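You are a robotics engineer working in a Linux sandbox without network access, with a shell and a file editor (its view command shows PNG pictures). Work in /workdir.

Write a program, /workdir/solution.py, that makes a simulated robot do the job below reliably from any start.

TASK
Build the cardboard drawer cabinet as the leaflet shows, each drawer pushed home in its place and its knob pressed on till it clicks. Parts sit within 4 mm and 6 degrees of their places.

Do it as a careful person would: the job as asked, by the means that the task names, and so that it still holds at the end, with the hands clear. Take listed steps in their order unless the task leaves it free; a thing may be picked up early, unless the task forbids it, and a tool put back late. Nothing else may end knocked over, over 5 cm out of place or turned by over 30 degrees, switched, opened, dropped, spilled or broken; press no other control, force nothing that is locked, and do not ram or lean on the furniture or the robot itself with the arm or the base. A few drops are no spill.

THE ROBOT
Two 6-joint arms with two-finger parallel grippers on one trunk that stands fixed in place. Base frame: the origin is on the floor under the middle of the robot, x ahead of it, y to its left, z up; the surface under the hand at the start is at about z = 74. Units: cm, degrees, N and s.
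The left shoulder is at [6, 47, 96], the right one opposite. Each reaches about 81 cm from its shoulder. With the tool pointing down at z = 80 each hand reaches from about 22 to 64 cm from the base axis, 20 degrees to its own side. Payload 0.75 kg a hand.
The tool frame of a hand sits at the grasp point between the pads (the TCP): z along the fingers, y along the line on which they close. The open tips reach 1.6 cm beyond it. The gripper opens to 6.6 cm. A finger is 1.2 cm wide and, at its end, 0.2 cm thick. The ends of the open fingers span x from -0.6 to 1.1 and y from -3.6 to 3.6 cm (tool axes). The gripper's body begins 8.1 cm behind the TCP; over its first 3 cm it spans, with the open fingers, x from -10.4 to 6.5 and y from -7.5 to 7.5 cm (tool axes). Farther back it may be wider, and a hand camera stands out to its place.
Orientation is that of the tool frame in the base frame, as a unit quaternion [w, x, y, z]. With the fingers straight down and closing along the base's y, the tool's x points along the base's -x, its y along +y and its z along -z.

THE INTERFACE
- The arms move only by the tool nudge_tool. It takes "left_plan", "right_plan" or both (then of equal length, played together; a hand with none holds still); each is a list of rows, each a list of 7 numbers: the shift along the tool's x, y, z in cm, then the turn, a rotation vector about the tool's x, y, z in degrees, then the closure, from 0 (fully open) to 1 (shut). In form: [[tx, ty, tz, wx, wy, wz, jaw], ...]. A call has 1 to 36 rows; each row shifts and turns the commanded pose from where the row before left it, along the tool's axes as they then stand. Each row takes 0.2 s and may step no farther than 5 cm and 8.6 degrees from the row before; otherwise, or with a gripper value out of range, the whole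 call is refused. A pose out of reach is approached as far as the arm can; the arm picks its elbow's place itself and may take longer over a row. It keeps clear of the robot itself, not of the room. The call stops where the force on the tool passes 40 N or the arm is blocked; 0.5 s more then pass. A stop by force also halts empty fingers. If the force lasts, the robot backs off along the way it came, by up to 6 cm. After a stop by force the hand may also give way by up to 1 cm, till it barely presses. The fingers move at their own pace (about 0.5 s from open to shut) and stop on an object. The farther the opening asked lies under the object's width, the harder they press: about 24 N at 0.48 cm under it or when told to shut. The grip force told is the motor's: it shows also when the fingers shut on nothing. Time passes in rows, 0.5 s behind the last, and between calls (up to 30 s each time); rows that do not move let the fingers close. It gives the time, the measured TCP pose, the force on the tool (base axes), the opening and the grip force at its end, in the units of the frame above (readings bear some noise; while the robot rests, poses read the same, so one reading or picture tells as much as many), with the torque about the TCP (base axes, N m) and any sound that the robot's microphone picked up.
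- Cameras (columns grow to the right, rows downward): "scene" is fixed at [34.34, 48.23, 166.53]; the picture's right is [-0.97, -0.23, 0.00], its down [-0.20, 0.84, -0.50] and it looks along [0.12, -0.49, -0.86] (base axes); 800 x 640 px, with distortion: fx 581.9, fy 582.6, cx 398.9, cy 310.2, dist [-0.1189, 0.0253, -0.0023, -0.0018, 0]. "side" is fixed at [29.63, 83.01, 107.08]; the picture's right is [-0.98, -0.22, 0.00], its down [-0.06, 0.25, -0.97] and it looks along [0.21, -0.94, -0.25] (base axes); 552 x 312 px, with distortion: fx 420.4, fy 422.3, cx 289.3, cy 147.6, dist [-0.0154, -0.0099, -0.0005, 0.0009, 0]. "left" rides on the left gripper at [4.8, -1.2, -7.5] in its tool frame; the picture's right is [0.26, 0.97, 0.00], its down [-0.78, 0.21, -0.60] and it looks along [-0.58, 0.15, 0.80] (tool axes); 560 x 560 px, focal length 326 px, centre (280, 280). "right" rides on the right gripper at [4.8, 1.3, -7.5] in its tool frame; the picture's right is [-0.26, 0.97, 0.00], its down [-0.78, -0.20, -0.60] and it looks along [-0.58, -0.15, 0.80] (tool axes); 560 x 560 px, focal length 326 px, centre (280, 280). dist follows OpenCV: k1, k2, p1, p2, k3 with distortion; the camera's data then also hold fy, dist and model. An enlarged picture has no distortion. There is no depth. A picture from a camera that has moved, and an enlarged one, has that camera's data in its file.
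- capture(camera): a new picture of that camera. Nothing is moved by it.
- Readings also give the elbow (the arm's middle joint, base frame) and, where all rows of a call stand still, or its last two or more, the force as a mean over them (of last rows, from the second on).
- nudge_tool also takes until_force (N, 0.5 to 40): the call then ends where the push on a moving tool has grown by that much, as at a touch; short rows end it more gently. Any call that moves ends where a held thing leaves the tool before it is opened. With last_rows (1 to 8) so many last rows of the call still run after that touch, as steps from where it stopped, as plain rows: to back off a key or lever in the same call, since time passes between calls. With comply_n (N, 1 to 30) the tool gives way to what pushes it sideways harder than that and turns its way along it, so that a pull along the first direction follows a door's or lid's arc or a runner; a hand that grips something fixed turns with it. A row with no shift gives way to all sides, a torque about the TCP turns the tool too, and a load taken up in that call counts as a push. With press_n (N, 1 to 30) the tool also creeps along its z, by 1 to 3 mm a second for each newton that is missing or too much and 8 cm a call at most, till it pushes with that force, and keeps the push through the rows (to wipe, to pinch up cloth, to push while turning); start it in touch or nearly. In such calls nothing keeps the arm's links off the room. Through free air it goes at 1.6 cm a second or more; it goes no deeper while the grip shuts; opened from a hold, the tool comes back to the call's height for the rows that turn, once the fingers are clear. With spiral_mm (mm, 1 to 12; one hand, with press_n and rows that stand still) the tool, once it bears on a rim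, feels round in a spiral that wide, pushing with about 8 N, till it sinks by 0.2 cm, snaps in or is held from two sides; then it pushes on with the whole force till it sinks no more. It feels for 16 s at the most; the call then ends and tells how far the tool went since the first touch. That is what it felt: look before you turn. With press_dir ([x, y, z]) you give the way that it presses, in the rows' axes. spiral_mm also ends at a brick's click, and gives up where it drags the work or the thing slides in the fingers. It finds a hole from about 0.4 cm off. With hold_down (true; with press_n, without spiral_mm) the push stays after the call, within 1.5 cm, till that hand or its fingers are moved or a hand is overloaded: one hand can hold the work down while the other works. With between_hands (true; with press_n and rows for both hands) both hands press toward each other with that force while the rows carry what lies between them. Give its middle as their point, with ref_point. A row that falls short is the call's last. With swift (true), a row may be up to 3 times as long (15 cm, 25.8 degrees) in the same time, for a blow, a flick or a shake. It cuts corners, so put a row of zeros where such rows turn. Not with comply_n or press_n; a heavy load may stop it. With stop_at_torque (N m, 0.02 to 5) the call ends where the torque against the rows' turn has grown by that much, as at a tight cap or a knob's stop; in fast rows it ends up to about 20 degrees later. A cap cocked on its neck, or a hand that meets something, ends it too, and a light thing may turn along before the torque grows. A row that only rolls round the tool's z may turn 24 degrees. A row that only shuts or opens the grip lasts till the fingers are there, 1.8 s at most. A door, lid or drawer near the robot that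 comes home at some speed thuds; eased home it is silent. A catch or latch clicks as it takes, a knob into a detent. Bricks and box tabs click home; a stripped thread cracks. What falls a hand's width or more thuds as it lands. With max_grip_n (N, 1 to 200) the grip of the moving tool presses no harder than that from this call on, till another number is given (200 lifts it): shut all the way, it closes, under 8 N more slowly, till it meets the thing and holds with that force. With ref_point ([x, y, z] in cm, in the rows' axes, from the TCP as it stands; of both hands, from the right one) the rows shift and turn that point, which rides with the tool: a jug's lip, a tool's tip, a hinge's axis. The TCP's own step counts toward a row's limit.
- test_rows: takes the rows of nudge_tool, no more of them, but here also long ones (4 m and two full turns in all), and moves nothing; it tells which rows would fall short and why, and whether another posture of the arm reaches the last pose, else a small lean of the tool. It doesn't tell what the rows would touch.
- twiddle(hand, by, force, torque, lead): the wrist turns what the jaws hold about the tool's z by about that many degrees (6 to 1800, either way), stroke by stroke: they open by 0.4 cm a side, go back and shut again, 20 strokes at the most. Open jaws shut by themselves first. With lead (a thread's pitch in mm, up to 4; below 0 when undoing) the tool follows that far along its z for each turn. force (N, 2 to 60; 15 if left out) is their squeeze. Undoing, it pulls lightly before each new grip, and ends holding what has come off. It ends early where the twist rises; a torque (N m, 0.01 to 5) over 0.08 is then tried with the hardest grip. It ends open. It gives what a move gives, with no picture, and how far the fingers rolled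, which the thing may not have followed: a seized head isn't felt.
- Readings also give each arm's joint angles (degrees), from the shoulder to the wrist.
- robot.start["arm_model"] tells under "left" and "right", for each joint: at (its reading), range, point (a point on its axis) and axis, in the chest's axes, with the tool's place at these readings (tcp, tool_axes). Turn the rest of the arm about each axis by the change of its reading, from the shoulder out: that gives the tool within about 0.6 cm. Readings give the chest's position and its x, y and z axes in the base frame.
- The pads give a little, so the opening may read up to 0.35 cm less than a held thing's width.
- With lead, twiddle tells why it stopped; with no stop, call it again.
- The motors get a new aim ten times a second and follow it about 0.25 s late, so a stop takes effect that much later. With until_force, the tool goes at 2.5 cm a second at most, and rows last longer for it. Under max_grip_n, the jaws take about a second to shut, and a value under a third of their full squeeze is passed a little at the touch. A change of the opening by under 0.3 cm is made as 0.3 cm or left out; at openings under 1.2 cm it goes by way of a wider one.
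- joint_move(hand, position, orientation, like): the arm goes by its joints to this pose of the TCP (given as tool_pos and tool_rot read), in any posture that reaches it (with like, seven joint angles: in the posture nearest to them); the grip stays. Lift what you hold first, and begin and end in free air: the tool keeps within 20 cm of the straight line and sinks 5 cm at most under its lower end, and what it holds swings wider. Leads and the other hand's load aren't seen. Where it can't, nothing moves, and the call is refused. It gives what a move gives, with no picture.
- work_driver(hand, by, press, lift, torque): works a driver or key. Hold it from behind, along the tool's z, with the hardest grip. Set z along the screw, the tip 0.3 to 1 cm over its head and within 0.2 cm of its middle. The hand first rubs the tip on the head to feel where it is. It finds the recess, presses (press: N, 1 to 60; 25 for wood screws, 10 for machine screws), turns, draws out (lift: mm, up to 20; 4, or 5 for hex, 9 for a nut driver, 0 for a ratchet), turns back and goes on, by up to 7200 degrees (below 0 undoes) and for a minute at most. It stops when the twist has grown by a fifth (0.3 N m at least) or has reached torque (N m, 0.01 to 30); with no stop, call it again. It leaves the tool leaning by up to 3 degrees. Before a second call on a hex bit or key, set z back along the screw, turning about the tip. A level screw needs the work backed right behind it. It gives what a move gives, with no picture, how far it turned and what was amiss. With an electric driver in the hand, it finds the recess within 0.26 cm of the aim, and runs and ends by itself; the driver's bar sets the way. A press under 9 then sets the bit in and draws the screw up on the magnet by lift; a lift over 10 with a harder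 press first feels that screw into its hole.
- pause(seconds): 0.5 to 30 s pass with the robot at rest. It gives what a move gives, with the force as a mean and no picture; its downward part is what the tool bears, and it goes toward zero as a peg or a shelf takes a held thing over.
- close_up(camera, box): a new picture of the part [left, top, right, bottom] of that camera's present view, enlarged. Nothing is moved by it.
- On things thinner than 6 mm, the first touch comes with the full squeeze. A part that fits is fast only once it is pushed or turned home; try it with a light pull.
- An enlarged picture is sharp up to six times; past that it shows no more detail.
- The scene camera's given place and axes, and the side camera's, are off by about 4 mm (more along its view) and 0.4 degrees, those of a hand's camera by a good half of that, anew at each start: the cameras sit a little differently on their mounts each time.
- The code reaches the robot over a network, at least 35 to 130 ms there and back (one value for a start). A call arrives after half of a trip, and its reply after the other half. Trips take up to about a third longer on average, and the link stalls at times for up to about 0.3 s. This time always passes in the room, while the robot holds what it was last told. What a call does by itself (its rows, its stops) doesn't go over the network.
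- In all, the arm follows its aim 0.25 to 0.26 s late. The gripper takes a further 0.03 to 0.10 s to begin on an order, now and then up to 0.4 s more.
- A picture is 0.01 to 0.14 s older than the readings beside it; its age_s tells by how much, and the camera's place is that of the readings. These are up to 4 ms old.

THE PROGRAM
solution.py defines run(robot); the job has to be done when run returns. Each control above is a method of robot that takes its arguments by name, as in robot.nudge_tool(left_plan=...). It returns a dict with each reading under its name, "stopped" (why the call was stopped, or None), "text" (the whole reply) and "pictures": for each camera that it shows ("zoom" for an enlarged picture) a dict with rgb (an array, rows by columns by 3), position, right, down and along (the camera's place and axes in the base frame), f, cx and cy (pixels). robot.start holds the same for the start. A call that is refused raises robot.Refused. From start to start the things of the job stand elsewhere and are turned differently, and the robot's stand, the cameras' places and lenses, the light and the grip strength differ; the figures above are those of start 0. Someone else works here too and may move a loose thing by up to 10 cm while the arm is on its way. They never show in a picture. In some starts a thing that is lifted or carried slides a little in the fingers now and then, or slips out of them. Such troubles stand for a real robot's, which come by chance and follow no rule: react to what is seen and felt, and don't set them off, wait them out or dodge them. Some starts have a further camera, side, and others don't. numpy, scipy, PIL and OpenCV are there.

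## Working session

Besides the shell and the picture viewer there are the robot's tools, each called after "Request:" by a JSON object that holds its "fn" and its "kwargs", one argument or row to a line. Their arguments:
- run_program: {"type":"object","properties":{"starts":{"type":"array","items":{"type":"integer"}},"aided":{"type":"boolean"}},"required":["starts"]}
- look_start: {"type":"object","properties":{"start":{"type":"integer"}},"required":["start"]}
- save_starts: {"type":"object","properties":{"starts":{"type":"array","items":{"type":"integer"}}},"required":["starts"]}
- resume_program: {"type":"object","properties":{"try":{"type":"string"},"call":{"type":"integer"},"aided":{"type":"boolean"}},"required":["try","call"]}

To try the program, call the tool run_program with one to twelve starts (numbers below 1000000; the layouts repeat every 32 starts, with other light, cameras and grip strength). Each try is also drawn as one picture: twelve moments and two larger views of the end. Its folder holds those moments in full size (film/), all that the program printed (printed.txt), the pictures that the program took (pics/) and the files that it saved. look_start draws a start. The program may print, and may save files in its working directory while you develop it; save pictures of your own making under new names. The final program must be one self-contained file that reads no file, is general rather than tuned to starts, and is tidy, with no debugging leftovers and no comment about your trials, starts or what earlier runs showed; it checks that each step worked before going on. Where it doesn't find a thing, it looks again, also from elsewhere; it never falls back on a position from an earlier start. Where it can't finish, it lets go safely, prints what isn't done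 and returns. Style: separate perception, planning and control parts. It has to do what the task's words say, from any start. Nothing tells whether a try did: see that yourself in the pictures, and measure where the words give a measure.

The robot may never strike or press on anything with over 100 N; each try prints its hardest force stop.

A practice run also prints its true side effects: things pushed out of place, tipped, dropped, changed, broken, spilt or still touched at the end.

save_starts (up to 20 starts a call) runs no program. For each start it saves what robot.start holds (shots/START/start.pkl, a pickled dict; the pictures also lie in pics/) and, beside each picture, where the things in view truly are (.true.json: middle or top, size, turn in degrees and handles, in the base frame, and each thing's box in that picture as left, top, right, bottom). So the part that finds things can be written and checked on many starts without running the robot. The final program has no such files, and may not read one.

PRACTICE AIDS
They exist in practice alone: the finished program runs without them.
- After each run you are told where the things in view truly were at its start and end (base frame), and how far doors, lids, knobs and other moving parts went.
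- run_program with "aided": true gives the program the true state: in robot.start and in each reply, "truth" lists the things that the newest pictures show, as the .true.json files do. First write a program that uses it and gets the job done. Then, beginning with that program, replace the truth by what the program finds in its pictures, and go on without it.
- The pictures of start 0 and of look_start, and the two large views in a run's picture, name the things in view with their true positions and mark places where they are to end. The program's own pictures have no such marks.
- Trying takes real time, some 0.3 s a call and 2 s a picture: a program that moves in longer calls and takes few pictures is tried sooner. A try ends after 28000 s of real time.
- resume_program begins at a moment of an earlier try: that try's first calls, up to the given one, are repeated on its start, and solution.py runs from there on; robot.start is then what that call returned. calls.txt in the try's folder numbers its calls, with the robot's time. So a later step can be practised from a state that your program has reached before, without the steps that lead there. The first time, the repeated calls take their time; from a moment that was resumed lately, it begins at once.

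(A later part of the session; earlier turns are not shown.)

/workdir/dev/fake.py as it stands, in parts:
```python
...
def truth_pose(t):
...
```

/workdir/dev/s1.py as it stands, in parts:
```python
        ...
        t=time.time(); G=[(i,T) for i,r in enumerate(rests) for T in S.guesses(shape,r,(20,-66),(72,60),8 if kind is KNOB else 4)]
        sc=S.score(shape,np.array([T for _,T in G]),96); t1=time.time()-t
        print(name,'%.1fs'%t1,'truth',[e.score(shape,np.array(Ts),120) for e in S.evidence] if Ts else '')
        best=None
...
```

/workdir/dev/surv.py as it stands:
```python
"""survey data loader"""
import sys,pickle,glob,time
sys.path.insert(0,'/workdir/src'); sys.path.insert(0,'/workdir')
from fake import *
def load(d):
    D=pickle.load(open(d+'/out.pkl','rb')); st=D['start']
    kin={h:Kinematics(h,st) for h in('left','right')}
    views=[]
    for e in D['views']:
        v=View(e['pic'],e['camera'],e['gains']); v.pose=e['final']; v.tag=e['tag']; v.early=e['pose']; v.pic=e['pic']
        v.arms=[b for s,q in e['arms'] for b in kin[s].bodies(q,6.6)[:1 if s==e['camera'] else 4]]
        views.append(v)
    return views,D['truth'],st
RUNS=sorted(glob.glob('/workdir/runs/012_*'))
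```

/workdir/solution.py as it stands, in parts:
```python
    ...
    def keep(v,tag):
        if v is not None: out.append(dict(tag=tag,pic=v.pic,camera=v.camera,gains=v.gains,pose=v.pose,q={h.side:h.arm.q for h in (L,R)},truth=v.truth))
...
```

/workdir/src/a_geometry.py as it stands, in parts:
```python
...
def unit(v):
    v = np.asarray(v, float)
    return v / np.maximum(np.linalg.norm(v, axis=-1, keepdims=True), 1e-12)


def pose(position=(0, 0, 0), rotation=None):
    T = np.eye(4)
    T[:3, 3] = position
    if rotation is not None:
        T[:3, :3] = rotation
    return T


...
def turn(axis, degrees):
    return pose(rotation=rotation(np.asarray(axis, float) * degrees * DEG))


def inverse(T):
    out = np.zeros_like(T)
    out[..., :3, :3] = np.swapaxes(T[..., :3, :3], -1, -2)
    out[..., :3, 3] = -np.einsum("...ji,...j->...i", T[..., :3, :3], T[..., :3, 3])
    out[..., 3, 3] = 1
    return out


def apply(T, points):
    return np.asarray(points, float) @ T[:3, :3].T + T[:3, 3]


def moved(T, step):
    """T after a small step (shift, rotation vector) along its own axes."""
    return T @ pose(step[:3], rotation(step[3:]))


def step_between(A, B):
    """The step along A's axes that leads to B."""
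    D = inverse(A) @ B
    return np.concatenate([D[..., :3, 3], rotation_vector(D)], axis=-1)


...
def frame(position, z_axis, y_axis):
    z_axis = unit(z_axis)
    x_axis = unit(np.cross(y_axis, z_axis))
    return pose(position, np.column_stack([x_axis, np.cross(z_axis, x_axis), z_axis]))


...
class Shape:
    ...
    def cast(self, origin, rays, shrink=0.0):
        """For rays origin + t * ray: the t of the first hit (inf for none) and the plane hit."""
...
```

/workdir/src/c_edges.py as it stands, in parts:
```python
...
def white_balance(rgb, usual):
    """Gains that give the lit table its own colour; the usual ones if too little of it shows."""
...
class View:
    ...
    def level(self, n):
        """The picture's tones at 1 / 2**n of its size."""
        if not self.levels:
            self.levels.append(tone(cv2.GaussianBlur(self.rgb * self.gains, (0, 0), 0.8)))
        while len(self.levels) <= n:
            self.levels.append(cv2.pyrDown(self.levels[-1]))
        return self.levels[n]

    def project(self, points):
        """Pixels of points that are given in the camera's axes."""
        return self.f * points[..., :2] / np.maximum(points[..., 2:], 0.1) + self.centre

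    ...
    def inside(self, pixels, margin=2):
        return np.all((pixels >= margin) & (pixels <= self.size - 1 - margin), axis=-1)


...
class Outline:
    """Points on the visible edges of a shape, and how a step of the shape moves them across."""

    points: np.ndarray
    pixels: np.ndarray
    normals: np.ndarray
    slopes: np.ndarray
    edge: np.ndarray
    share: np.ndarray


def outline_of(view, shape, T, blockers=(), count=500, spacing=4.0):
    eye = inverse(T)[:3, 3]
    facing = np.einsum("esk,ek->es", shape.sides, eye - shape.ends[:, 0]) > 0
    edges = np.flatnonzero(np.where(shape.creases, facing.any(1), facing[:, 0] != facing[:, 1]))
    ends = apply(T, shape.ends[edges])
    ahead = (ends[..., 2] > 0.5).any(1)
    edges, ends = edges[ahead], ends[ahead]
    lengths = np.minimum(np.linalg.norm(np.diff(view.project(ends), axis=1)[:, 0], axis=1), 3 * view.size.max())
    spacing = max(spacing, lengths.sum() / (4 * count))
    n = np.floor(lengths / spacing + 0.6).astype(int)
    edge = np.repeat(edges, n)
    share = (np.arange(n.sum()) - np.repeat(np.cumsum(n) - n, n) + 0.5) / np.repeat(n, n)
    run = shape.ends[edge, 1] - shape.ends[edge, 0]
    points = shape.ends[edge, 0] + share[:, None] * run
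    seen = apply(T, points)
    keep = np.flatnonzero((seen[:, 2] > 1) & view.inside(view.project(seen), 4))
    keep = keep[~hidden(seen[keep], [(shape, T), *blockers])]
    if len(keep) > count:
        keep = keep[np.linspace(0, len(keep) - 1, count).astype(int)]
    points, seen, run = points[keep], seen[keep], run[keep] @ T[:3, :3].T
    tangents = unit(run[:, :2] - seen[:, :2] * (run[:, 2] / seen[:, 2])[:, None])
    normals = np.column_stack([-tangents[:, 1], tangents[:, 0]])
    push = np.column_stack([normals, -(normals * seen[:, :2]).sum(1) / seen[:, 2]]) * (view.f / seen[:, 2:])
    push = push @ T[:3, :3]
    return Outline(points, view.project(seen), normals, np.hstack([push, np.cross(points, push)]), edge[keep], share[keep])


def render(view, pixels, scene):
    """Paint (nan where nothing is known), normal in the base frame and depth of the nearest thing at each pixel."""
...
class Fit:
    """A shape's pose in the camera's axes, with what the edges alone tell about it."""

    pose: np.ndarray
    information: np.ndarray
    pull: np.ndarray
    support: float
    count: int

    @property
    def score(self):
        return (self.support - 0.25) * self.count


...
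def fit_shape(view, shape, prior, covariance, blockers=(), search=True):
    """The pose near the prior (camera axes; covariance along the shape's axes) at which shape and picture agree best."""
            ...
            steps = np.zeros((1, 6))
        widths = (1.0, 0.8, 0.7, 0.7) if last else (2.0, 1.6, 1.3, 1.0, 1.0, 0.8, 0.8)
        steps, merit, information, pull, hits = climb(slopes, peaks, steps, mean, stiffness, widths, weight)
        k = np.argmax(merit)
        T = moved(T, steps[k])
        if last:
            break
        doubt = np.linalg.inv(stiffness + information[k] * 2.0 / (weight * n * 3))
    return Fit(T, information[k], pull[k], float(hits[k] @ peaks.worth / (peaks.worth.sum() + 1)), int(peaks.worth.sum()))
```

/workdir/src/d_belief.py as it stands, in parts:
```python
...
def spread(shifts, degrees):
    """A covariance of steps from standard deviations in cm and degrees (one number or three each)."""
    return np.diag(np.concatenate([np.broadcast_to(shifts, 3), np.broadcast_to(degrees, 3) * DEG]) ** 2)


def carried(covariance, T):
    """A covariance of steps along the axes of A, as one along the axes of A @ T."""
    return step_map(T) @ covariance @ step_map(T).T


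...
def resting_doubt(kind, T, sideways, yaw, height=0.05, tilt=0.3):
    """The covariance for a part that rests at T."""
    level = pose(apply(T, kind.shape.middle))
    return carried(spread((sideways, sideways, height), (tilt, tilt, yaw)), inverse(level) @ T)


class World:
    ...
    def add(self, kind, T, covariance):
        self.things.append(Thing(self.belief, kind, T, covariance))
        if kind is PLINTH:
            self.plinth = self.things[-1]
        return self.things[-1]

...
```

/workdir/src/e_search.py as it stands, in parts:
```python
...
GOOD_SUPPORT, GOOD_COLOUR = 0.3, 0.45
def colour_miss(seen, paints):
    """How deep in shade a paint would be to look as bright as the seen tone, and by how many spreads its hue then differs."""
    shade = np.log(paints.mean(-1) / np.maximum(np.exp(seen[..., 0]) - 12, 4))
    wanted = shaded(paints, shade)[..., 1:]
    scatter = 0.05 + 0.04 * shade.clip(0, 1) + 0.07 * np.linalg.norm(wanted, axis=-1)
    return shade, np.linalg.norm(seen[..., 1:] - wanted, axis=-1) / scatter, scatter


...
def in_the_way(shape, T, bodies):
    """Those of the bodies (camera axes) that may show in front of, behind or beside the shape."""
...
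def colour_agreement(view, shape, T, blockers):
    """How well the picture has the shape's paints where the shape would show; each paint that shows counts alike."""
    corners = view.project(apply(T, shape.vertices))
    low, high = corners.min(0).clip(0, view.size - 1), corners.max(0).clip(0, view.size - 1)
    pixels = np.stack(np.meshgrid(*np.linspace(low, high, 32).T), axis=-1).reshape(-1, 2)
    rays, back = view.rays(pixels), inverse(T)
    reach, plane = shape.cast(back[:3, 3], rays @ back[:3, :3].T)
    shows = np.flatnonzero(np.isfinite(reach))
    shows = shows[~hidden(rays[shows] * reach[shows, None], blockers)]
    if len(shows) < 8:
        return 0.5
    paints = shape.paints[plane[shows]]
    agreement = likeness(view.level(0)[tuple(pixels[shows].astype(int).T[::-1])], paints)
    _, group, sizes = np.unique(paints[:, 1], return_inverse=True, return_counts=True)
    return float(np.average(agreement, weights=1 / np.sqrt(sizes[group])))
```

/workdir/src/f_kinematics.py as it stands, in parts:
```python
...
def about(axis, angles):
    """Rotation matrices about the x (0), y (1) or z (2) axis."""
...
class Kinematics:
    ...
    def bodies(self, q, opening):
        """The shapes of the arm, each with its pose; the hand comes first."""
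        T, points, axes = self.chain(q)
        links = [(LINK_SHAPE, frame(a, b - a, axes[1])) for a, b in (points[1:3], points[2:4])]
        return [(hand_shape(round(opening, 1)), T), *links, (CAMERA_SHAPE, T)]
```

```bash
cd /workdir; cat > src/e1_search.py <<'E'
from e_search import *  # dev

# =============================================================================
# Perception, part 4: searching the table for a part in several views at once
# =============================================================================


def sphere_points(count):
    k = np.arange(count) + 0.5
    z, around = 1 - 2 * k / count, k * math.pi * (3 - math.sqrt(5))
    return np.column_stack([np.sqrt(1 - z**2) * np.cos(around), np.sqrt(1 - z**2) * np.sin(around), z])


SIGHT_LINES, SKETCH_POINTS, SKETCH_DISTANCE = sphere_points(160).astype(np.float32), 90, 60.0


@functools.cache
class Sketches:
    """For each sight line, points spread over the faces and over the edges that show of a shape.
    Every third of the face points lies just outside of the outline instead."""

    def __init__(self, shape):
        self.shape, self.rng = shape, np.random.default_rng(0)
        eyes = [frame(shape.middle + SKETCH_DISTANCE * line, -line, np.cross(line, (0.3, 0.5, 0.8))) for line in SIGHT_LINES]
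        self.points, self.planes, areas = map(np.array, zip(*map(self.faces, eyes)))
        self.edges = np.array([self.outline(eye) for eye in eyes], np.float32)
        self.weights = areas / areas.mean()
        self.paints, self.paint_of = np.unique(shape.paints, axis=0, return_inverse=True)

    def spread_over(self, items):
        return self.rng.permutation(items[np.linspace(0, len(items) - 1, SKETCH_POINTS).astype(int)])

    def faces(self, eye):
        corners, rim = apply(inverse(eye), self.shape.vertices), min(0.4 * self.shape.radius, 1.0) / SKETCH_DISTANCE
        low, high = (corners[:, :2] / corners[:, 2:]).min(0) - rim, (corners[:, :2] / corners[:, 2:]).max(0) + rim
        grid = (np.indices((26, 26)).reshape(2, -1).T + self.rng.uniform(size=(26 * 26, 2))) / 26
        rays = np.pad(low + grid * (high - low), ((0, 0), (0, 1)), constant_values=1) @ eye[:3, :3].T
        reach, plane = self.shape.cast(eye[:3, 3], rays)
        hits, misses = np.flatnonzero(np.isfinite(reach)), np.flatnonzero(np.isinf(reach))
        gaps, nearest = cKDTree(rays[hits]).query(rays[misses])
        reach[misses], plane[misses] = reach[hits[nearest]], plane[hits[nearest]]
        chosen = self.spread_over(hits)
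        chosen[2::3] = self.rng.choice(misses[gaps < 1.3 * rim], SKETCH_POINTS // 3)
        return np.float32(eye[:3, 3] + rays[chosen] * reach[chosen, None]), plane[chosen], np.prod(high - low) * len(hits)

    def outline(self, eye):
        ends = self.shape.ends[showing_edges(self.shape, eye[:3, 3])]
        runs = ends[:, 1] - ends[:, 0]
        lengths = np.linalg.norm(np.cross(runs, eye[:3, 2]), axis=1)
        edge = np.sort(self.rng.choice(len(ends), 500, p=lengths / lengths.sum()))
        points = ends[edge, 0] + self.rng.uniform(0.05, 0.95, (500, 1)) * runs[edge]
        chosen = self.spread_over(np.flatnonzero(self.shape.cast(eye[:3, 3], points - eye[:3, 3], 0.02)[0] >= 1))
        return np.concatenate([points[chosen], points[chosen] + 0.1 * unit(runs[edge[chosen]])])


def paint_density(seen, paints, lit):
    """How likely tones are for paints on faces that look up (lit = 1) or aside (lit = 0)."""
    def bell(x, middle, width):
        return np.exp(-0.5 * ((x - middle) / width) ** 2) / (2.5 * width)

    shade, miss, scatter = colour_miss(seen, paints)
    brightness = 0.7 * lit * bell(shade, 0.03, 0.14) + (1 - 0.7 * lit) * bell(shade, 0.9, 0.45)
    return brightness * np.exp(-0.5 * miss**2) / (2 * math.pi * scatter**2)


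def edge_maps(tones):
    """For eight directions, how much more of an edge runs that way near each pixel than is usual around there."""
    dx, dy = (cv2.Sobel(tones, cv2.CV_32F, *order, scale=1 / 8) for order in ((1, 0), (0, 1)))
    across = [np.linalg.norm(math.cos(a) * dy - math.sin(a) * dx, axis=2) for a in np.arange(8) * math.pi / 8]
    clean = [np.maximum(across[k] - 1.3 * across[(k + 4) % 8], 0) ** 2 for k in range(8)]
    near = [cv2.GaussianBlur(cv2.dilate(c / (c + 0.035**2), np.ones((3, 3))), (0, 0), 1.0) for c in clean]
    return np.array([m - 0.6 * cv2.GaussianBlur(m, (0, 0), 8) - 0.15 for m in near])


class Evidence:
    """A view at half size that tells how much better a shape would explain its pixels than what is known so far."""

    def __init__(self, view, bodies):
        self.view, self.tones, self.ratios = view, view.level(1), {}
        self.edges = edge_maps(self.tones)
        cells = np.clip((self.tones - np.float32([2.5, -1.6, -1.6])) / 0.08, 0, 39).astype(int)
        counts = np.zeros((40, 40, 40))
        np.add.at(counts, tuple(cells.reshape(-1, 3).T), 1 / (cells[..., 0].size * 0.08**3))
        self.background = ndimage.gaussian_filter(counts, (1.5, 0.6, 0.6))[tuple(np.moveaxis(cells, -1, 0))] + 0.3
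        self.depth = np.full(self.tones.shape[:2], 1e4, np.float32)
        self.explain(view.arms + bodies)

    def explain(self, bodies):
        """Takes in things (base frame) that are known to be there."""
        back, (rows, columns) = inverse(self.view.pose), self.depth.shape
        pixels = np.moveaxis(np.indices(self.depth[::2, ::2].shape)[::-1], 0, -1) * 4.0
        paints, normals, depth = (a.repeat(2, 0).repeat(2, 1)[:rows, :columns] for a in render(self.view, pixels, [(shape, back @ T) for shape, T in bodies]))
        front = depth < self.depth
        self.background[front] += paint_density(self.tones[front], paints[front], normals[front][:, 2] > 0.7)
        self.edges[:, ndimage.binary_dilation(front, iterations=2)] *= 0.4
        self.depth, self.ratios = np.minimum(self.depth, depth), {}

    def ratio(self, paint, lit):
        if (paint, lit) not in self.ratios:
            odds = paint_density(self.tones, np.float32(paint), lit) / self.background
            self.ratios[paint, lit] = np.log(0.15 + 0.85 * np.minimum(odds, 12)).astype(np.float32)
        return self.ratios[paint, lit]

    def cells(self, points, poses):
        """Row, column and visibility of each pose's points, and their pixels."""
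        points = points @ poses[:, :3, :3].transpose(0, 2, 1) + poses[:, None, :3, 3]
        pixels = self.view.project(points)
        u, v = np.moveaxis((pixels.clip(0, self.view.size - 2) / 2 + 0.5).astype(int), -1, 0)
        return v, u, self.view.inside(pixels) & (points[..., 2] > 2) & (points[..., 2] < self.depth[v, u] + 0.5), pixels

    def score(self, shape, poses, count):
        """The evidence for each pose of the shape from so many of its face points; with all of them, from its edges too."""
        sketches, seen = Sketches(shape), (inverse(self.view.pose) @ poses).astype(np.float32)
        line = np.argmax((inverse(seen)[:, :3, 3] - np.float32(shape.middle)) @ SIGHT_LINES.T, axis=1)
        planes = sketches.planes[line, :count]
        maps = np.array([[self.ratio(tuple(paint), lit) for lit in (0, 1)] for paint in sketches.paints])
        lit = np.take_along_axis(poses[:, 2, :3] @ shape.planes[:, :3].T > 0.7, planes, axis=1)
        v, u, shows, _ = self.cells(sketches.points[line, :count], seen)
        ratios = maps[sketches.paint_of[planes], lit.astype(int), v, u] * shows
        ratios[:, 2::3] = -1.5 * np.maximum(ratios[:, 2::3], 0)
        score = 1.5 * ratios.mean(1)
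        if count == SKETCH_POINTS:
            v, u, shows, pixels = self.cells(sketches.edges[line], seen)
            runs = pixels[:, count:] - pixels[:, :count]
            way = np.rint(np.arctan2(runs[..., 1], runs[..., 0]) * 8 / math.pi).astype(int) % 8
            score += 6 * (self.edges[way, v[:, :count], u[:, :count]] * shows[:, :count]).mean(1)
        return score * np.sqrt(sketches.weights[line])


@dataclass
class Find:
    """A part as several views agree on it."""

    pose: np.ndarray
    covariance: np.ndarray
    score: float = 0.0
    support: float = 0.0
    colour: float = 0.0
    views: int = 0


class Search:
    def __init__(self, views, bodies):
        self.views, self.bodies = views, list(bodies)
        self.evidence = [Evidence(view, self.bodies) for view in views]

    def explain(self, shape, T):
        self.bodies.append((shape, T))
        for evidence in self.evidence:
            evidence.explain([(shape, T)])

    def score(self, shape, poses, count=SKETCH_POINTS):
        return np.concatenate([sum(evidence.score(shape, poses[i : i + 4000], count) for evidence in self.evidence) for i in range(0, len(poses), 4000)])

    def guesses(self, shape, rest, low, high, count):
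        """Distinct poses of the shape, resting that way between the corners low and high, that look likely."""
        rng = np.random.default_rng(0)
        pitch = float(np.clip(shape.radius / 4, 0.5, 2.0))
        spots = np.mgrid[low[0] : high[0] : pitch, low[1] : high[1] : pitch].reshape(2, -1).T
        yaws = np.arange(0, 360, 20 if shape.radius > 2 else 60)

        def poses(states):
            T = np.repeat(np.eye(4)[None], len(states), axis=0)
            T[:, :3, :3], T[:, :3, 3] = about(2, states[:, 3] * DEG), states[:, :3]
            return T @ rest

        def ranked(states, points):
            return states[np.argsort(-self.score(shape, poses(states), points))]

        def distinct(states, count):
            chosen = []
            while len(chosen) < count and len(states):
                chosen.append(states[0])
                gaps = states - states[0]
                turned = np.abs((gaps[:, 3] + 180) % 360 - 180) * DEG * 0.4 * max(shape.radius - 1.6, 0)
                states = states[np.hypot(gaps[:, 0], gaps[:, 1]) + turned > 2 * pitch]
            return np.array(chosen)

        heights = np.full(len(spots), (TABLE_TOP + TRAY_TOP) / 2)
        states = ranked(np.column_stack([spots, heights, rng.choice(yaws, len(spots))]), 24)[: max(len(spots) // 5, 400)]
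        states = np.repeat(states, len(yaws), axis=0) + np.outer(np.tile(yaws, len(states)), [0, 0, 0, 1])
        states = ranked(ranked(states, 24)[:3000], 60)
        for scale, seeds in ((1.0, 40), (0.5, 20), (0.25, 2 * count)):
            states = distinct(states, max(seeds, count))
            tries = states[:, None] + scale * rng.normal(size=(len(states), 80, 4)) * [0.5 * pitch, 0.5 * pitch, 0.2, 8] * (np.arange(80) > 0)[:, None]
            tries[..., 2] = tries[..., 2].clip(TABLE_TOP, TRAY_TOP)
            states = ranked(tries.reshape(-1, 4), SKETCH_POINTS)
        return poses(distinct(states, count))

    def verify(self, shape, T, covariance):
        """Fits the shape in view after view, the closest first."""
        def closeness(view):
            seen = apply(inverse(view.pose) @ T, shape.vertices)
            return np.mean(view.inside(view.project(seen)) & (seen[:, 2] > 2)) * view.f / max(seen[:, 2].mean(), 1)

        fits, colours = [], []
        for view in sorted((view for view in self.views if closeness(view) > 1), key=closeness, reverse=True)[:4]:
            back = inverse(view.pose)
            blockers = in_the_way(shape, back @ T, [(other, back @ at) for other, at in self.bodies + view.arms])
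            noise = carried(spread(0.35, 0.8), pose(-shape.middle))
            fit = fit_shape(view, shape, back @ T, covariance + noise, blockers)
            if fit.count >= 20:
                fits.append(fit)
                colours.append(colour_agreement(view, shape, fit.pose, blockers))
                if fit.support > GOOD_SUPPORT:
                    soften = np.linalg.inv(np.eye(6) + fit.information @ noise)
                    covariance = np.linalg.inv(np.linalg.inv(covariance) + soften @ fit.information)
                    T = moved(T, covariance @ soften @ (fit.pull + fit.information @ step_between(back @ T, fit.pose)))
                elif len(fits) == 1 and fit.support < GOOD_SUPPORT - 0.08:
                    break
        if not fits:
            return Find(T, covariance)
        counts = [fit.count for fit in fits]
        support = float(np.average([fit.support for fit in fits], weights=counts))
        return Find(T, covariance, self.score(shape, T[None])[0], support, float(np.average(colours, weights=counts)), len(fits))
E
python - <<'E'
s=open('src/c_edges.py').read()
s=s.replace('''def outline_of(view, shape, T, blockers=(), count=500, spacing=4.0):
    eye = inverse(T)[:3, 3]
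    facing = np.einsum("esk,ek->es", shape.sides, eye - shape.ends[:, 0]) > 0
    edges = np.flatnonzero(np.where(shape.creases, facing.any(1), facing[:, 0] != facing[:, 1]))
''','''def showing_edges(shape, eye):
    facing = np.einsum("esk,ek->es", shape.sides, eye - shape.ends[:, 0]) > 0
    return np.flatnonzero(np.where(shape.creases, facing.any(1), facing[:, 0] != facing[:, 1]))


def outline_of(view, shape, T, blockers=(), count=500, spacing=4.0):
    edges = showing_edges(shape, inverse(T)[:3, 3])
''')
open('src/c_edges.py','w').write(s)
s=open('dev/s1.py').read()
s=s.replace("S.score(shape,np.array([T for _,T in G]),96)","S.score(shape,np.array([T for _,T in G]))").replace("[e.score(shape,np.array(Ts),120) for e in S.evidence]","S.score(shape,np.array(Ts))")
open('dev/s1.py','w').write(s)
E
cd dev; python s1.py 1 2
```

```text
/workdir/runs/012_start12
init 0.2
plinth 0.7s truth [12.16]
    rest 0 sc 12.87 0.2/0 -> 0.5/1 sc 12.69 sup 0.65 col 0.93 v3 0.1s
    rest 0 sc 10.23 1.3/178 -> 0.3/179 sc 8.46 sup 0.40 col 0.94 v3 0.1s
    rest 0 sc 2.69 3.7/159 -> 1.7/179 sc 6.84 sup 0.37 col 0.82 v3 0.1s
rack 0.6s truth [6.25]
    rest 0 sc 4.79 4.0/1 -> 3.9/1 sc 4.76 sup 0.57 col 0.84 v2 0.1s
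    rest 0 sc 1.92 12.7/179 -> 12.7/179 sc 1.94 sup 0.51 col 0.60 v2 0.1s
    rest 0 sc 0.52 3.6/18 -> 4.3/0 sc -0.09 sup 0.33 col 0.73 v2 0.1s
roof 1.6s truth [8.69]
    rest 0 sc 9.01 0.6/0 -> 0.7/0 sc 9.01 sup 0.70 col 0.82 v2 0.1s
    rest 0 sc 7.32 2.8/179 -> 3.0/179 sc 7.24 sup 0.52 col 0.69 v2 0.1s
    rest 0 sc 5.41 1.7/177 -> 0.3/179 sc 8.00 sup 0.66 col 0.82 v2 0.1s
deck 1.1s truth [5.33]
    rest 0 sc 6.21 0.5/1 -> 0.2/0 sc 5.54 sup 0.62 col 0.95 v2 0.1s
    rest 0 sc 5.53 0.5/179 -> 0.2/179 sc 5.47 sup 0.54 col 0.94 v2 0.1s
    rest 1 sc 4.96 0.4/179 -> 0.5/179 sc 4.76 sup 0.45 col 0.88 v2 0.1s
blue drawer 2.3s truth [4.8]
    rest 0 sc 5.52 0.6/1 -> 0.8/0 sc 5.20 sup 0.49 col 0.80 v2 0.1s
    rest 0 sc 4.36 0.7/178 -> 0.8/178 sc 3.85 sup 0.38 col 0.82 v2 0.1s
    rest 3 sc 3.40 22.8/162 -> 22.8/162 sc 3.40 sup 0.07 col 0.50 v1 0.0s
green drawer 2.3s truth [6.87]
    rest 0 sc 7.70 0.1/1 -> 0.9/0 sc 6.97 sup 0.63 col 0.86 v2 0.1s
    rest 0 sc 6.61 0.4/174 -> 0.9/178 sc 6.39 sup 0.42 col 0.87 v2 0.1s
    rest 3 sc 3.41 15.6/162 -> 15.6/162 sc 3.41 sup 0.08 col 0.53 v1 0.0s
red drawer 2.6s truth [7.09]
    rest 0 sc 5.94 0.3/79 -> 1.0/92 sc 5.36 sup 0.48 col 0.83 v2 0.1s
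    rest 0 sc 5.55 1.3/8 -> 1.2/0 sc 7.20 sup 0.63 col 0.83 v2 0.1s
    rest 2 sc 5.27 21.5/115 -> 21.9/116 sc 5.12 sup 0.52 col 0.76 v2 0.1s
yellow drawer 2.7s truth [-2.11]
    rest 3 sc 4.74 1.1/123 -> 0.9/121 sc 4.38 sup 0.56 col 0.74 v2 0.1s
    rest 4 sc 4.25 33.3/177 -> 33.3/176 sc 4.10 sup 0.31 col 0.73 v3 0.1s
    rest 1 sc 4.18 1.0/90 -> 0.7/90 sc 3.73 sup 0.43 col 0.65 v2 0.1s
white drawer 2.8s truth [9.05]
    rest 0 sc 7.31 0.4/98 -> 0.5/91 sc 8.05 sup 0.66 col 0.84 v3 0.1s
    rest 0 sc 6.95 0.8/10 -> 0.5/1 sc 9.18 sup 0.76 col 0.85 v3 0.1s
    rest 0 sc 6.29 0.4/75 -> 0.7/89 sc 6.92 sup 0.45 col 0.84 v3 0.1s
knob 2.4s truth 
```

```bash
cd /workdir; python - <<'E'
s=open('src/c_edges.py').read()
s=s.replace('''    edge: np.ndarray
    share: np.ndarray
''','''    spacing: float
''')
s=s.replace('''        keep = keep[np.linspace(0, len(keep) - 1, count).astype(int)]''','''        keep, spacing = keep[np.linspace(0, len(keep) - 1, count).astype(int)], spacing * len(keep) / count''')
s=s.replace("np.hstack([push, np.cross(points, push)]), edge[keep], share[keep])","np.hstack([push, np.cross(points, push)]), spacing)")
s=s.replace('''    count: int

    @property
    def score(self):
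        return (self.support - 0.25) * self.count
''','''    count: int
    merit: float = 0.0
''')
s=s.replace('''    return Fit(T, information[k], pull[k], float(hits[k] @ peaks.worth / (peaks.worth.sum() + 1)), int(peaks.worth.sum()))''','''    merit = (hits[k] - 0.4) @ peaks.worth * outline.spacing * apply(T, shape.middle)[2] / view.f
    return Fit(T, information[k], pull[k], float(hits[k] @ peaks.worth / (peaks.worth.sum() + 1)), int(peaks.worth.sum()), merit)''')
s=s.replace('''    """A shape's pose in the camera's axes, with what the edges alone tell about it."""''','''    """A shape's pose in the camera's axes, with what the edges alone tell about it.
    The support is the share of its outline that lies on edges; the merit is the length that does, less some that doesn't."""''')
open('src/c_edges.py','w').write(s)
s=open('src/e_search.py').read()
s=s.replace('''    return float(np.average(agreement, weights=1 / np.sqrt(sizes[group])))''','''    return float(1 - ((sizes - np.bincount(group, agreement)) / np.maximum(sizes, 25)).max())''').replace("each paint that shows counts alike","the worst paint counts")
open('src/e_search.py','w').write(s)
E
cd dev; cat > s2.py <<'E'
from surv import *
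def about_mid(k,R): return pose(k.shape.middle)@R@pose(-k.shape.middle)
LOOK={PLINTH:[about_mid(PLINTH,turn(Z,180))],ROOF:[turn(Z,180)],DECK:[about_mid(DECK,turn(Z,180))]}
for k in DRAWERS.values(): LOOK[k]=[turn(Y,a) for a in ((180,) if k.shape.high[0]>4 else (180,90,270))]
res={}
for d in RUNS:
    views,truth,st=load(d)
    for v in views: v.gains=white_balance(v.rgb,np.float32([1,1,1]))
    tr=[truth_pose(t)+(t,) for t in truth]
    for k,T,t in tr:
        if k not in LOOK or t['tilt']>3: continue
        for v in views:
            if v.tag=='full': continue
            b=inverse(v.pose); seen=apply(b@T,k.shape.middle)
            if not v.inside(v.project(seen),30) or seen[2]<3 or v.f/seen[2]<6: continue
            bl=in_the_way(k.shape,b@T,[(k2.shape,b@T2) for k2,T2,_ in tr if T2 is not T]+[(s,b@x) for s,x in v.arms])
            C=resting_doubt(k,T,.35,1.5,.3,1)
            f=fit_shape(v,k.shape,b@T,C,bl)
            if f.count<30: continue
            col=colour_agreement(v,k.shape,f.pose,bl)
            m=[f.merit-fit_shape(v,k.shape,f.pose@L,carried(resting_doubt(k,T,.15,1,.15,.7),L),bl).merit for L in LOOK[k]]
            res.setdefault((k.name if 'drawer' not in k.name else 'wide' if len(m)==1 else 'narrow',v.camera if v.tag=='tile' else 'hand' if v.tag!='roof end' else 'low'),[]).append((min(m),f.support,col))
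for k in sorted(res):
    a=np.array(res[k]); print(k,len(a),'margin',np.percentile(a[:,0],[0,10,50,90]).round(1),'sup',np.percentile(a[:,1],[0,10,50]),'col',np.percentile(a[:,2],[0,10,50]))
print(np.array(res['roof','low']).T)
E
time python s2.py
```

```text
('deck', 'hand') 32 margin [ 0.2  2.5  9.9 16.9] sup [0.33 0.48 0.52] col [0.72 0.82 0.89]
('deck', 'scene') 11 margin [12.7 12.9 17.  21.2] sup [0.51 0.53 0.56] col [0.9  0.9  0.93]
('deck', 'side') 12 margin [ 2.9  4.  13.1 18.5] sup [0.47 0.53 0.57] col [0.76 0.83 0.88]
('narrow', 'hand') 26 margin [-3.3  0.5  5.8 11.9] sup [0.61 0.63 0.77] col [0.35 0.64 0.81]
('narrow', 'scene') 25 margin [ 5.2  6.8 14.3 19.5] sup [0.55 0.58 0.69] col [0.37 0.49 0.78]
('narrow', 'side') 18 margin [-1.3  0.7  6.1 10.9] sup [0.54 0.59 0.66] col [0.44 0.59 0.71]
('plinth', 'hand') 58 margin [  8.7  33.1  84.4 105.7] sup [0.43 0.53 0.61] col [0.79 0.82 0.89]
('plinth', 'scene') 22 margin [57.8 68.8 84.3 97.4] sup [0.58 0.6  0.65] col [0.81 0.9  0.93]
('plinth', 'side') 18 margin [15.8 39.8 54.2 64.1] sup [0.46 0.54 0.59] col [0.83 0.86 0.9 ]
('roof', 'hand') 22 margin [-2.7 -0.2 -0.   0.5] sup [0.41 0.48 0.66] col [0.56 0.6  0.7 ]
('roof', 'low') 8 margin [-0.7 -0.3  0.8  2.5] sup [0.54 0.56 0.64] col [0.48 0.5  0.55]
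('roof', 'scene') 14 margin [-2.7 -1.8 -0.1  1.5] sup [0.57 0.59 0.72] col [0.61 0.64 0.8 ]
('roof', 'side') 11 margin [-1.5 -1.2 -0.3  0.3] sup [0.6  0.6  0.67] col [0.41 0.42 0.54]
('wide', 'hand') 42 margin [-2.8  0.1 12.7 20.5] sup [0.36 0.61 0.68] col [0.41 0.64 0.83]
('wide', 'scene') 23 margin [ 3.5 10.5 16.9 25.1] sup [0.57 0.59 0.68] col [0.68 0.75 0.83]
('wide', 'side') 21 margin [-0.9  4.4 10.6 19.9] sup [0.47 0.51 0.63] col [0.1  0.72 0.78]
[[ 0.3   0.89  0.65  2.42  1.42 -0.66  2.68 -0.08]
 [ 0.67  0.64  0.56  0.66  0.65  0.64  0.54  0.63]
 [ 0.61  0.51  0.69  0.51  0.59  0.56  0.48  0.53]]
real	0m29.964s
user	0m59.194s
sys	0m0.116s
```

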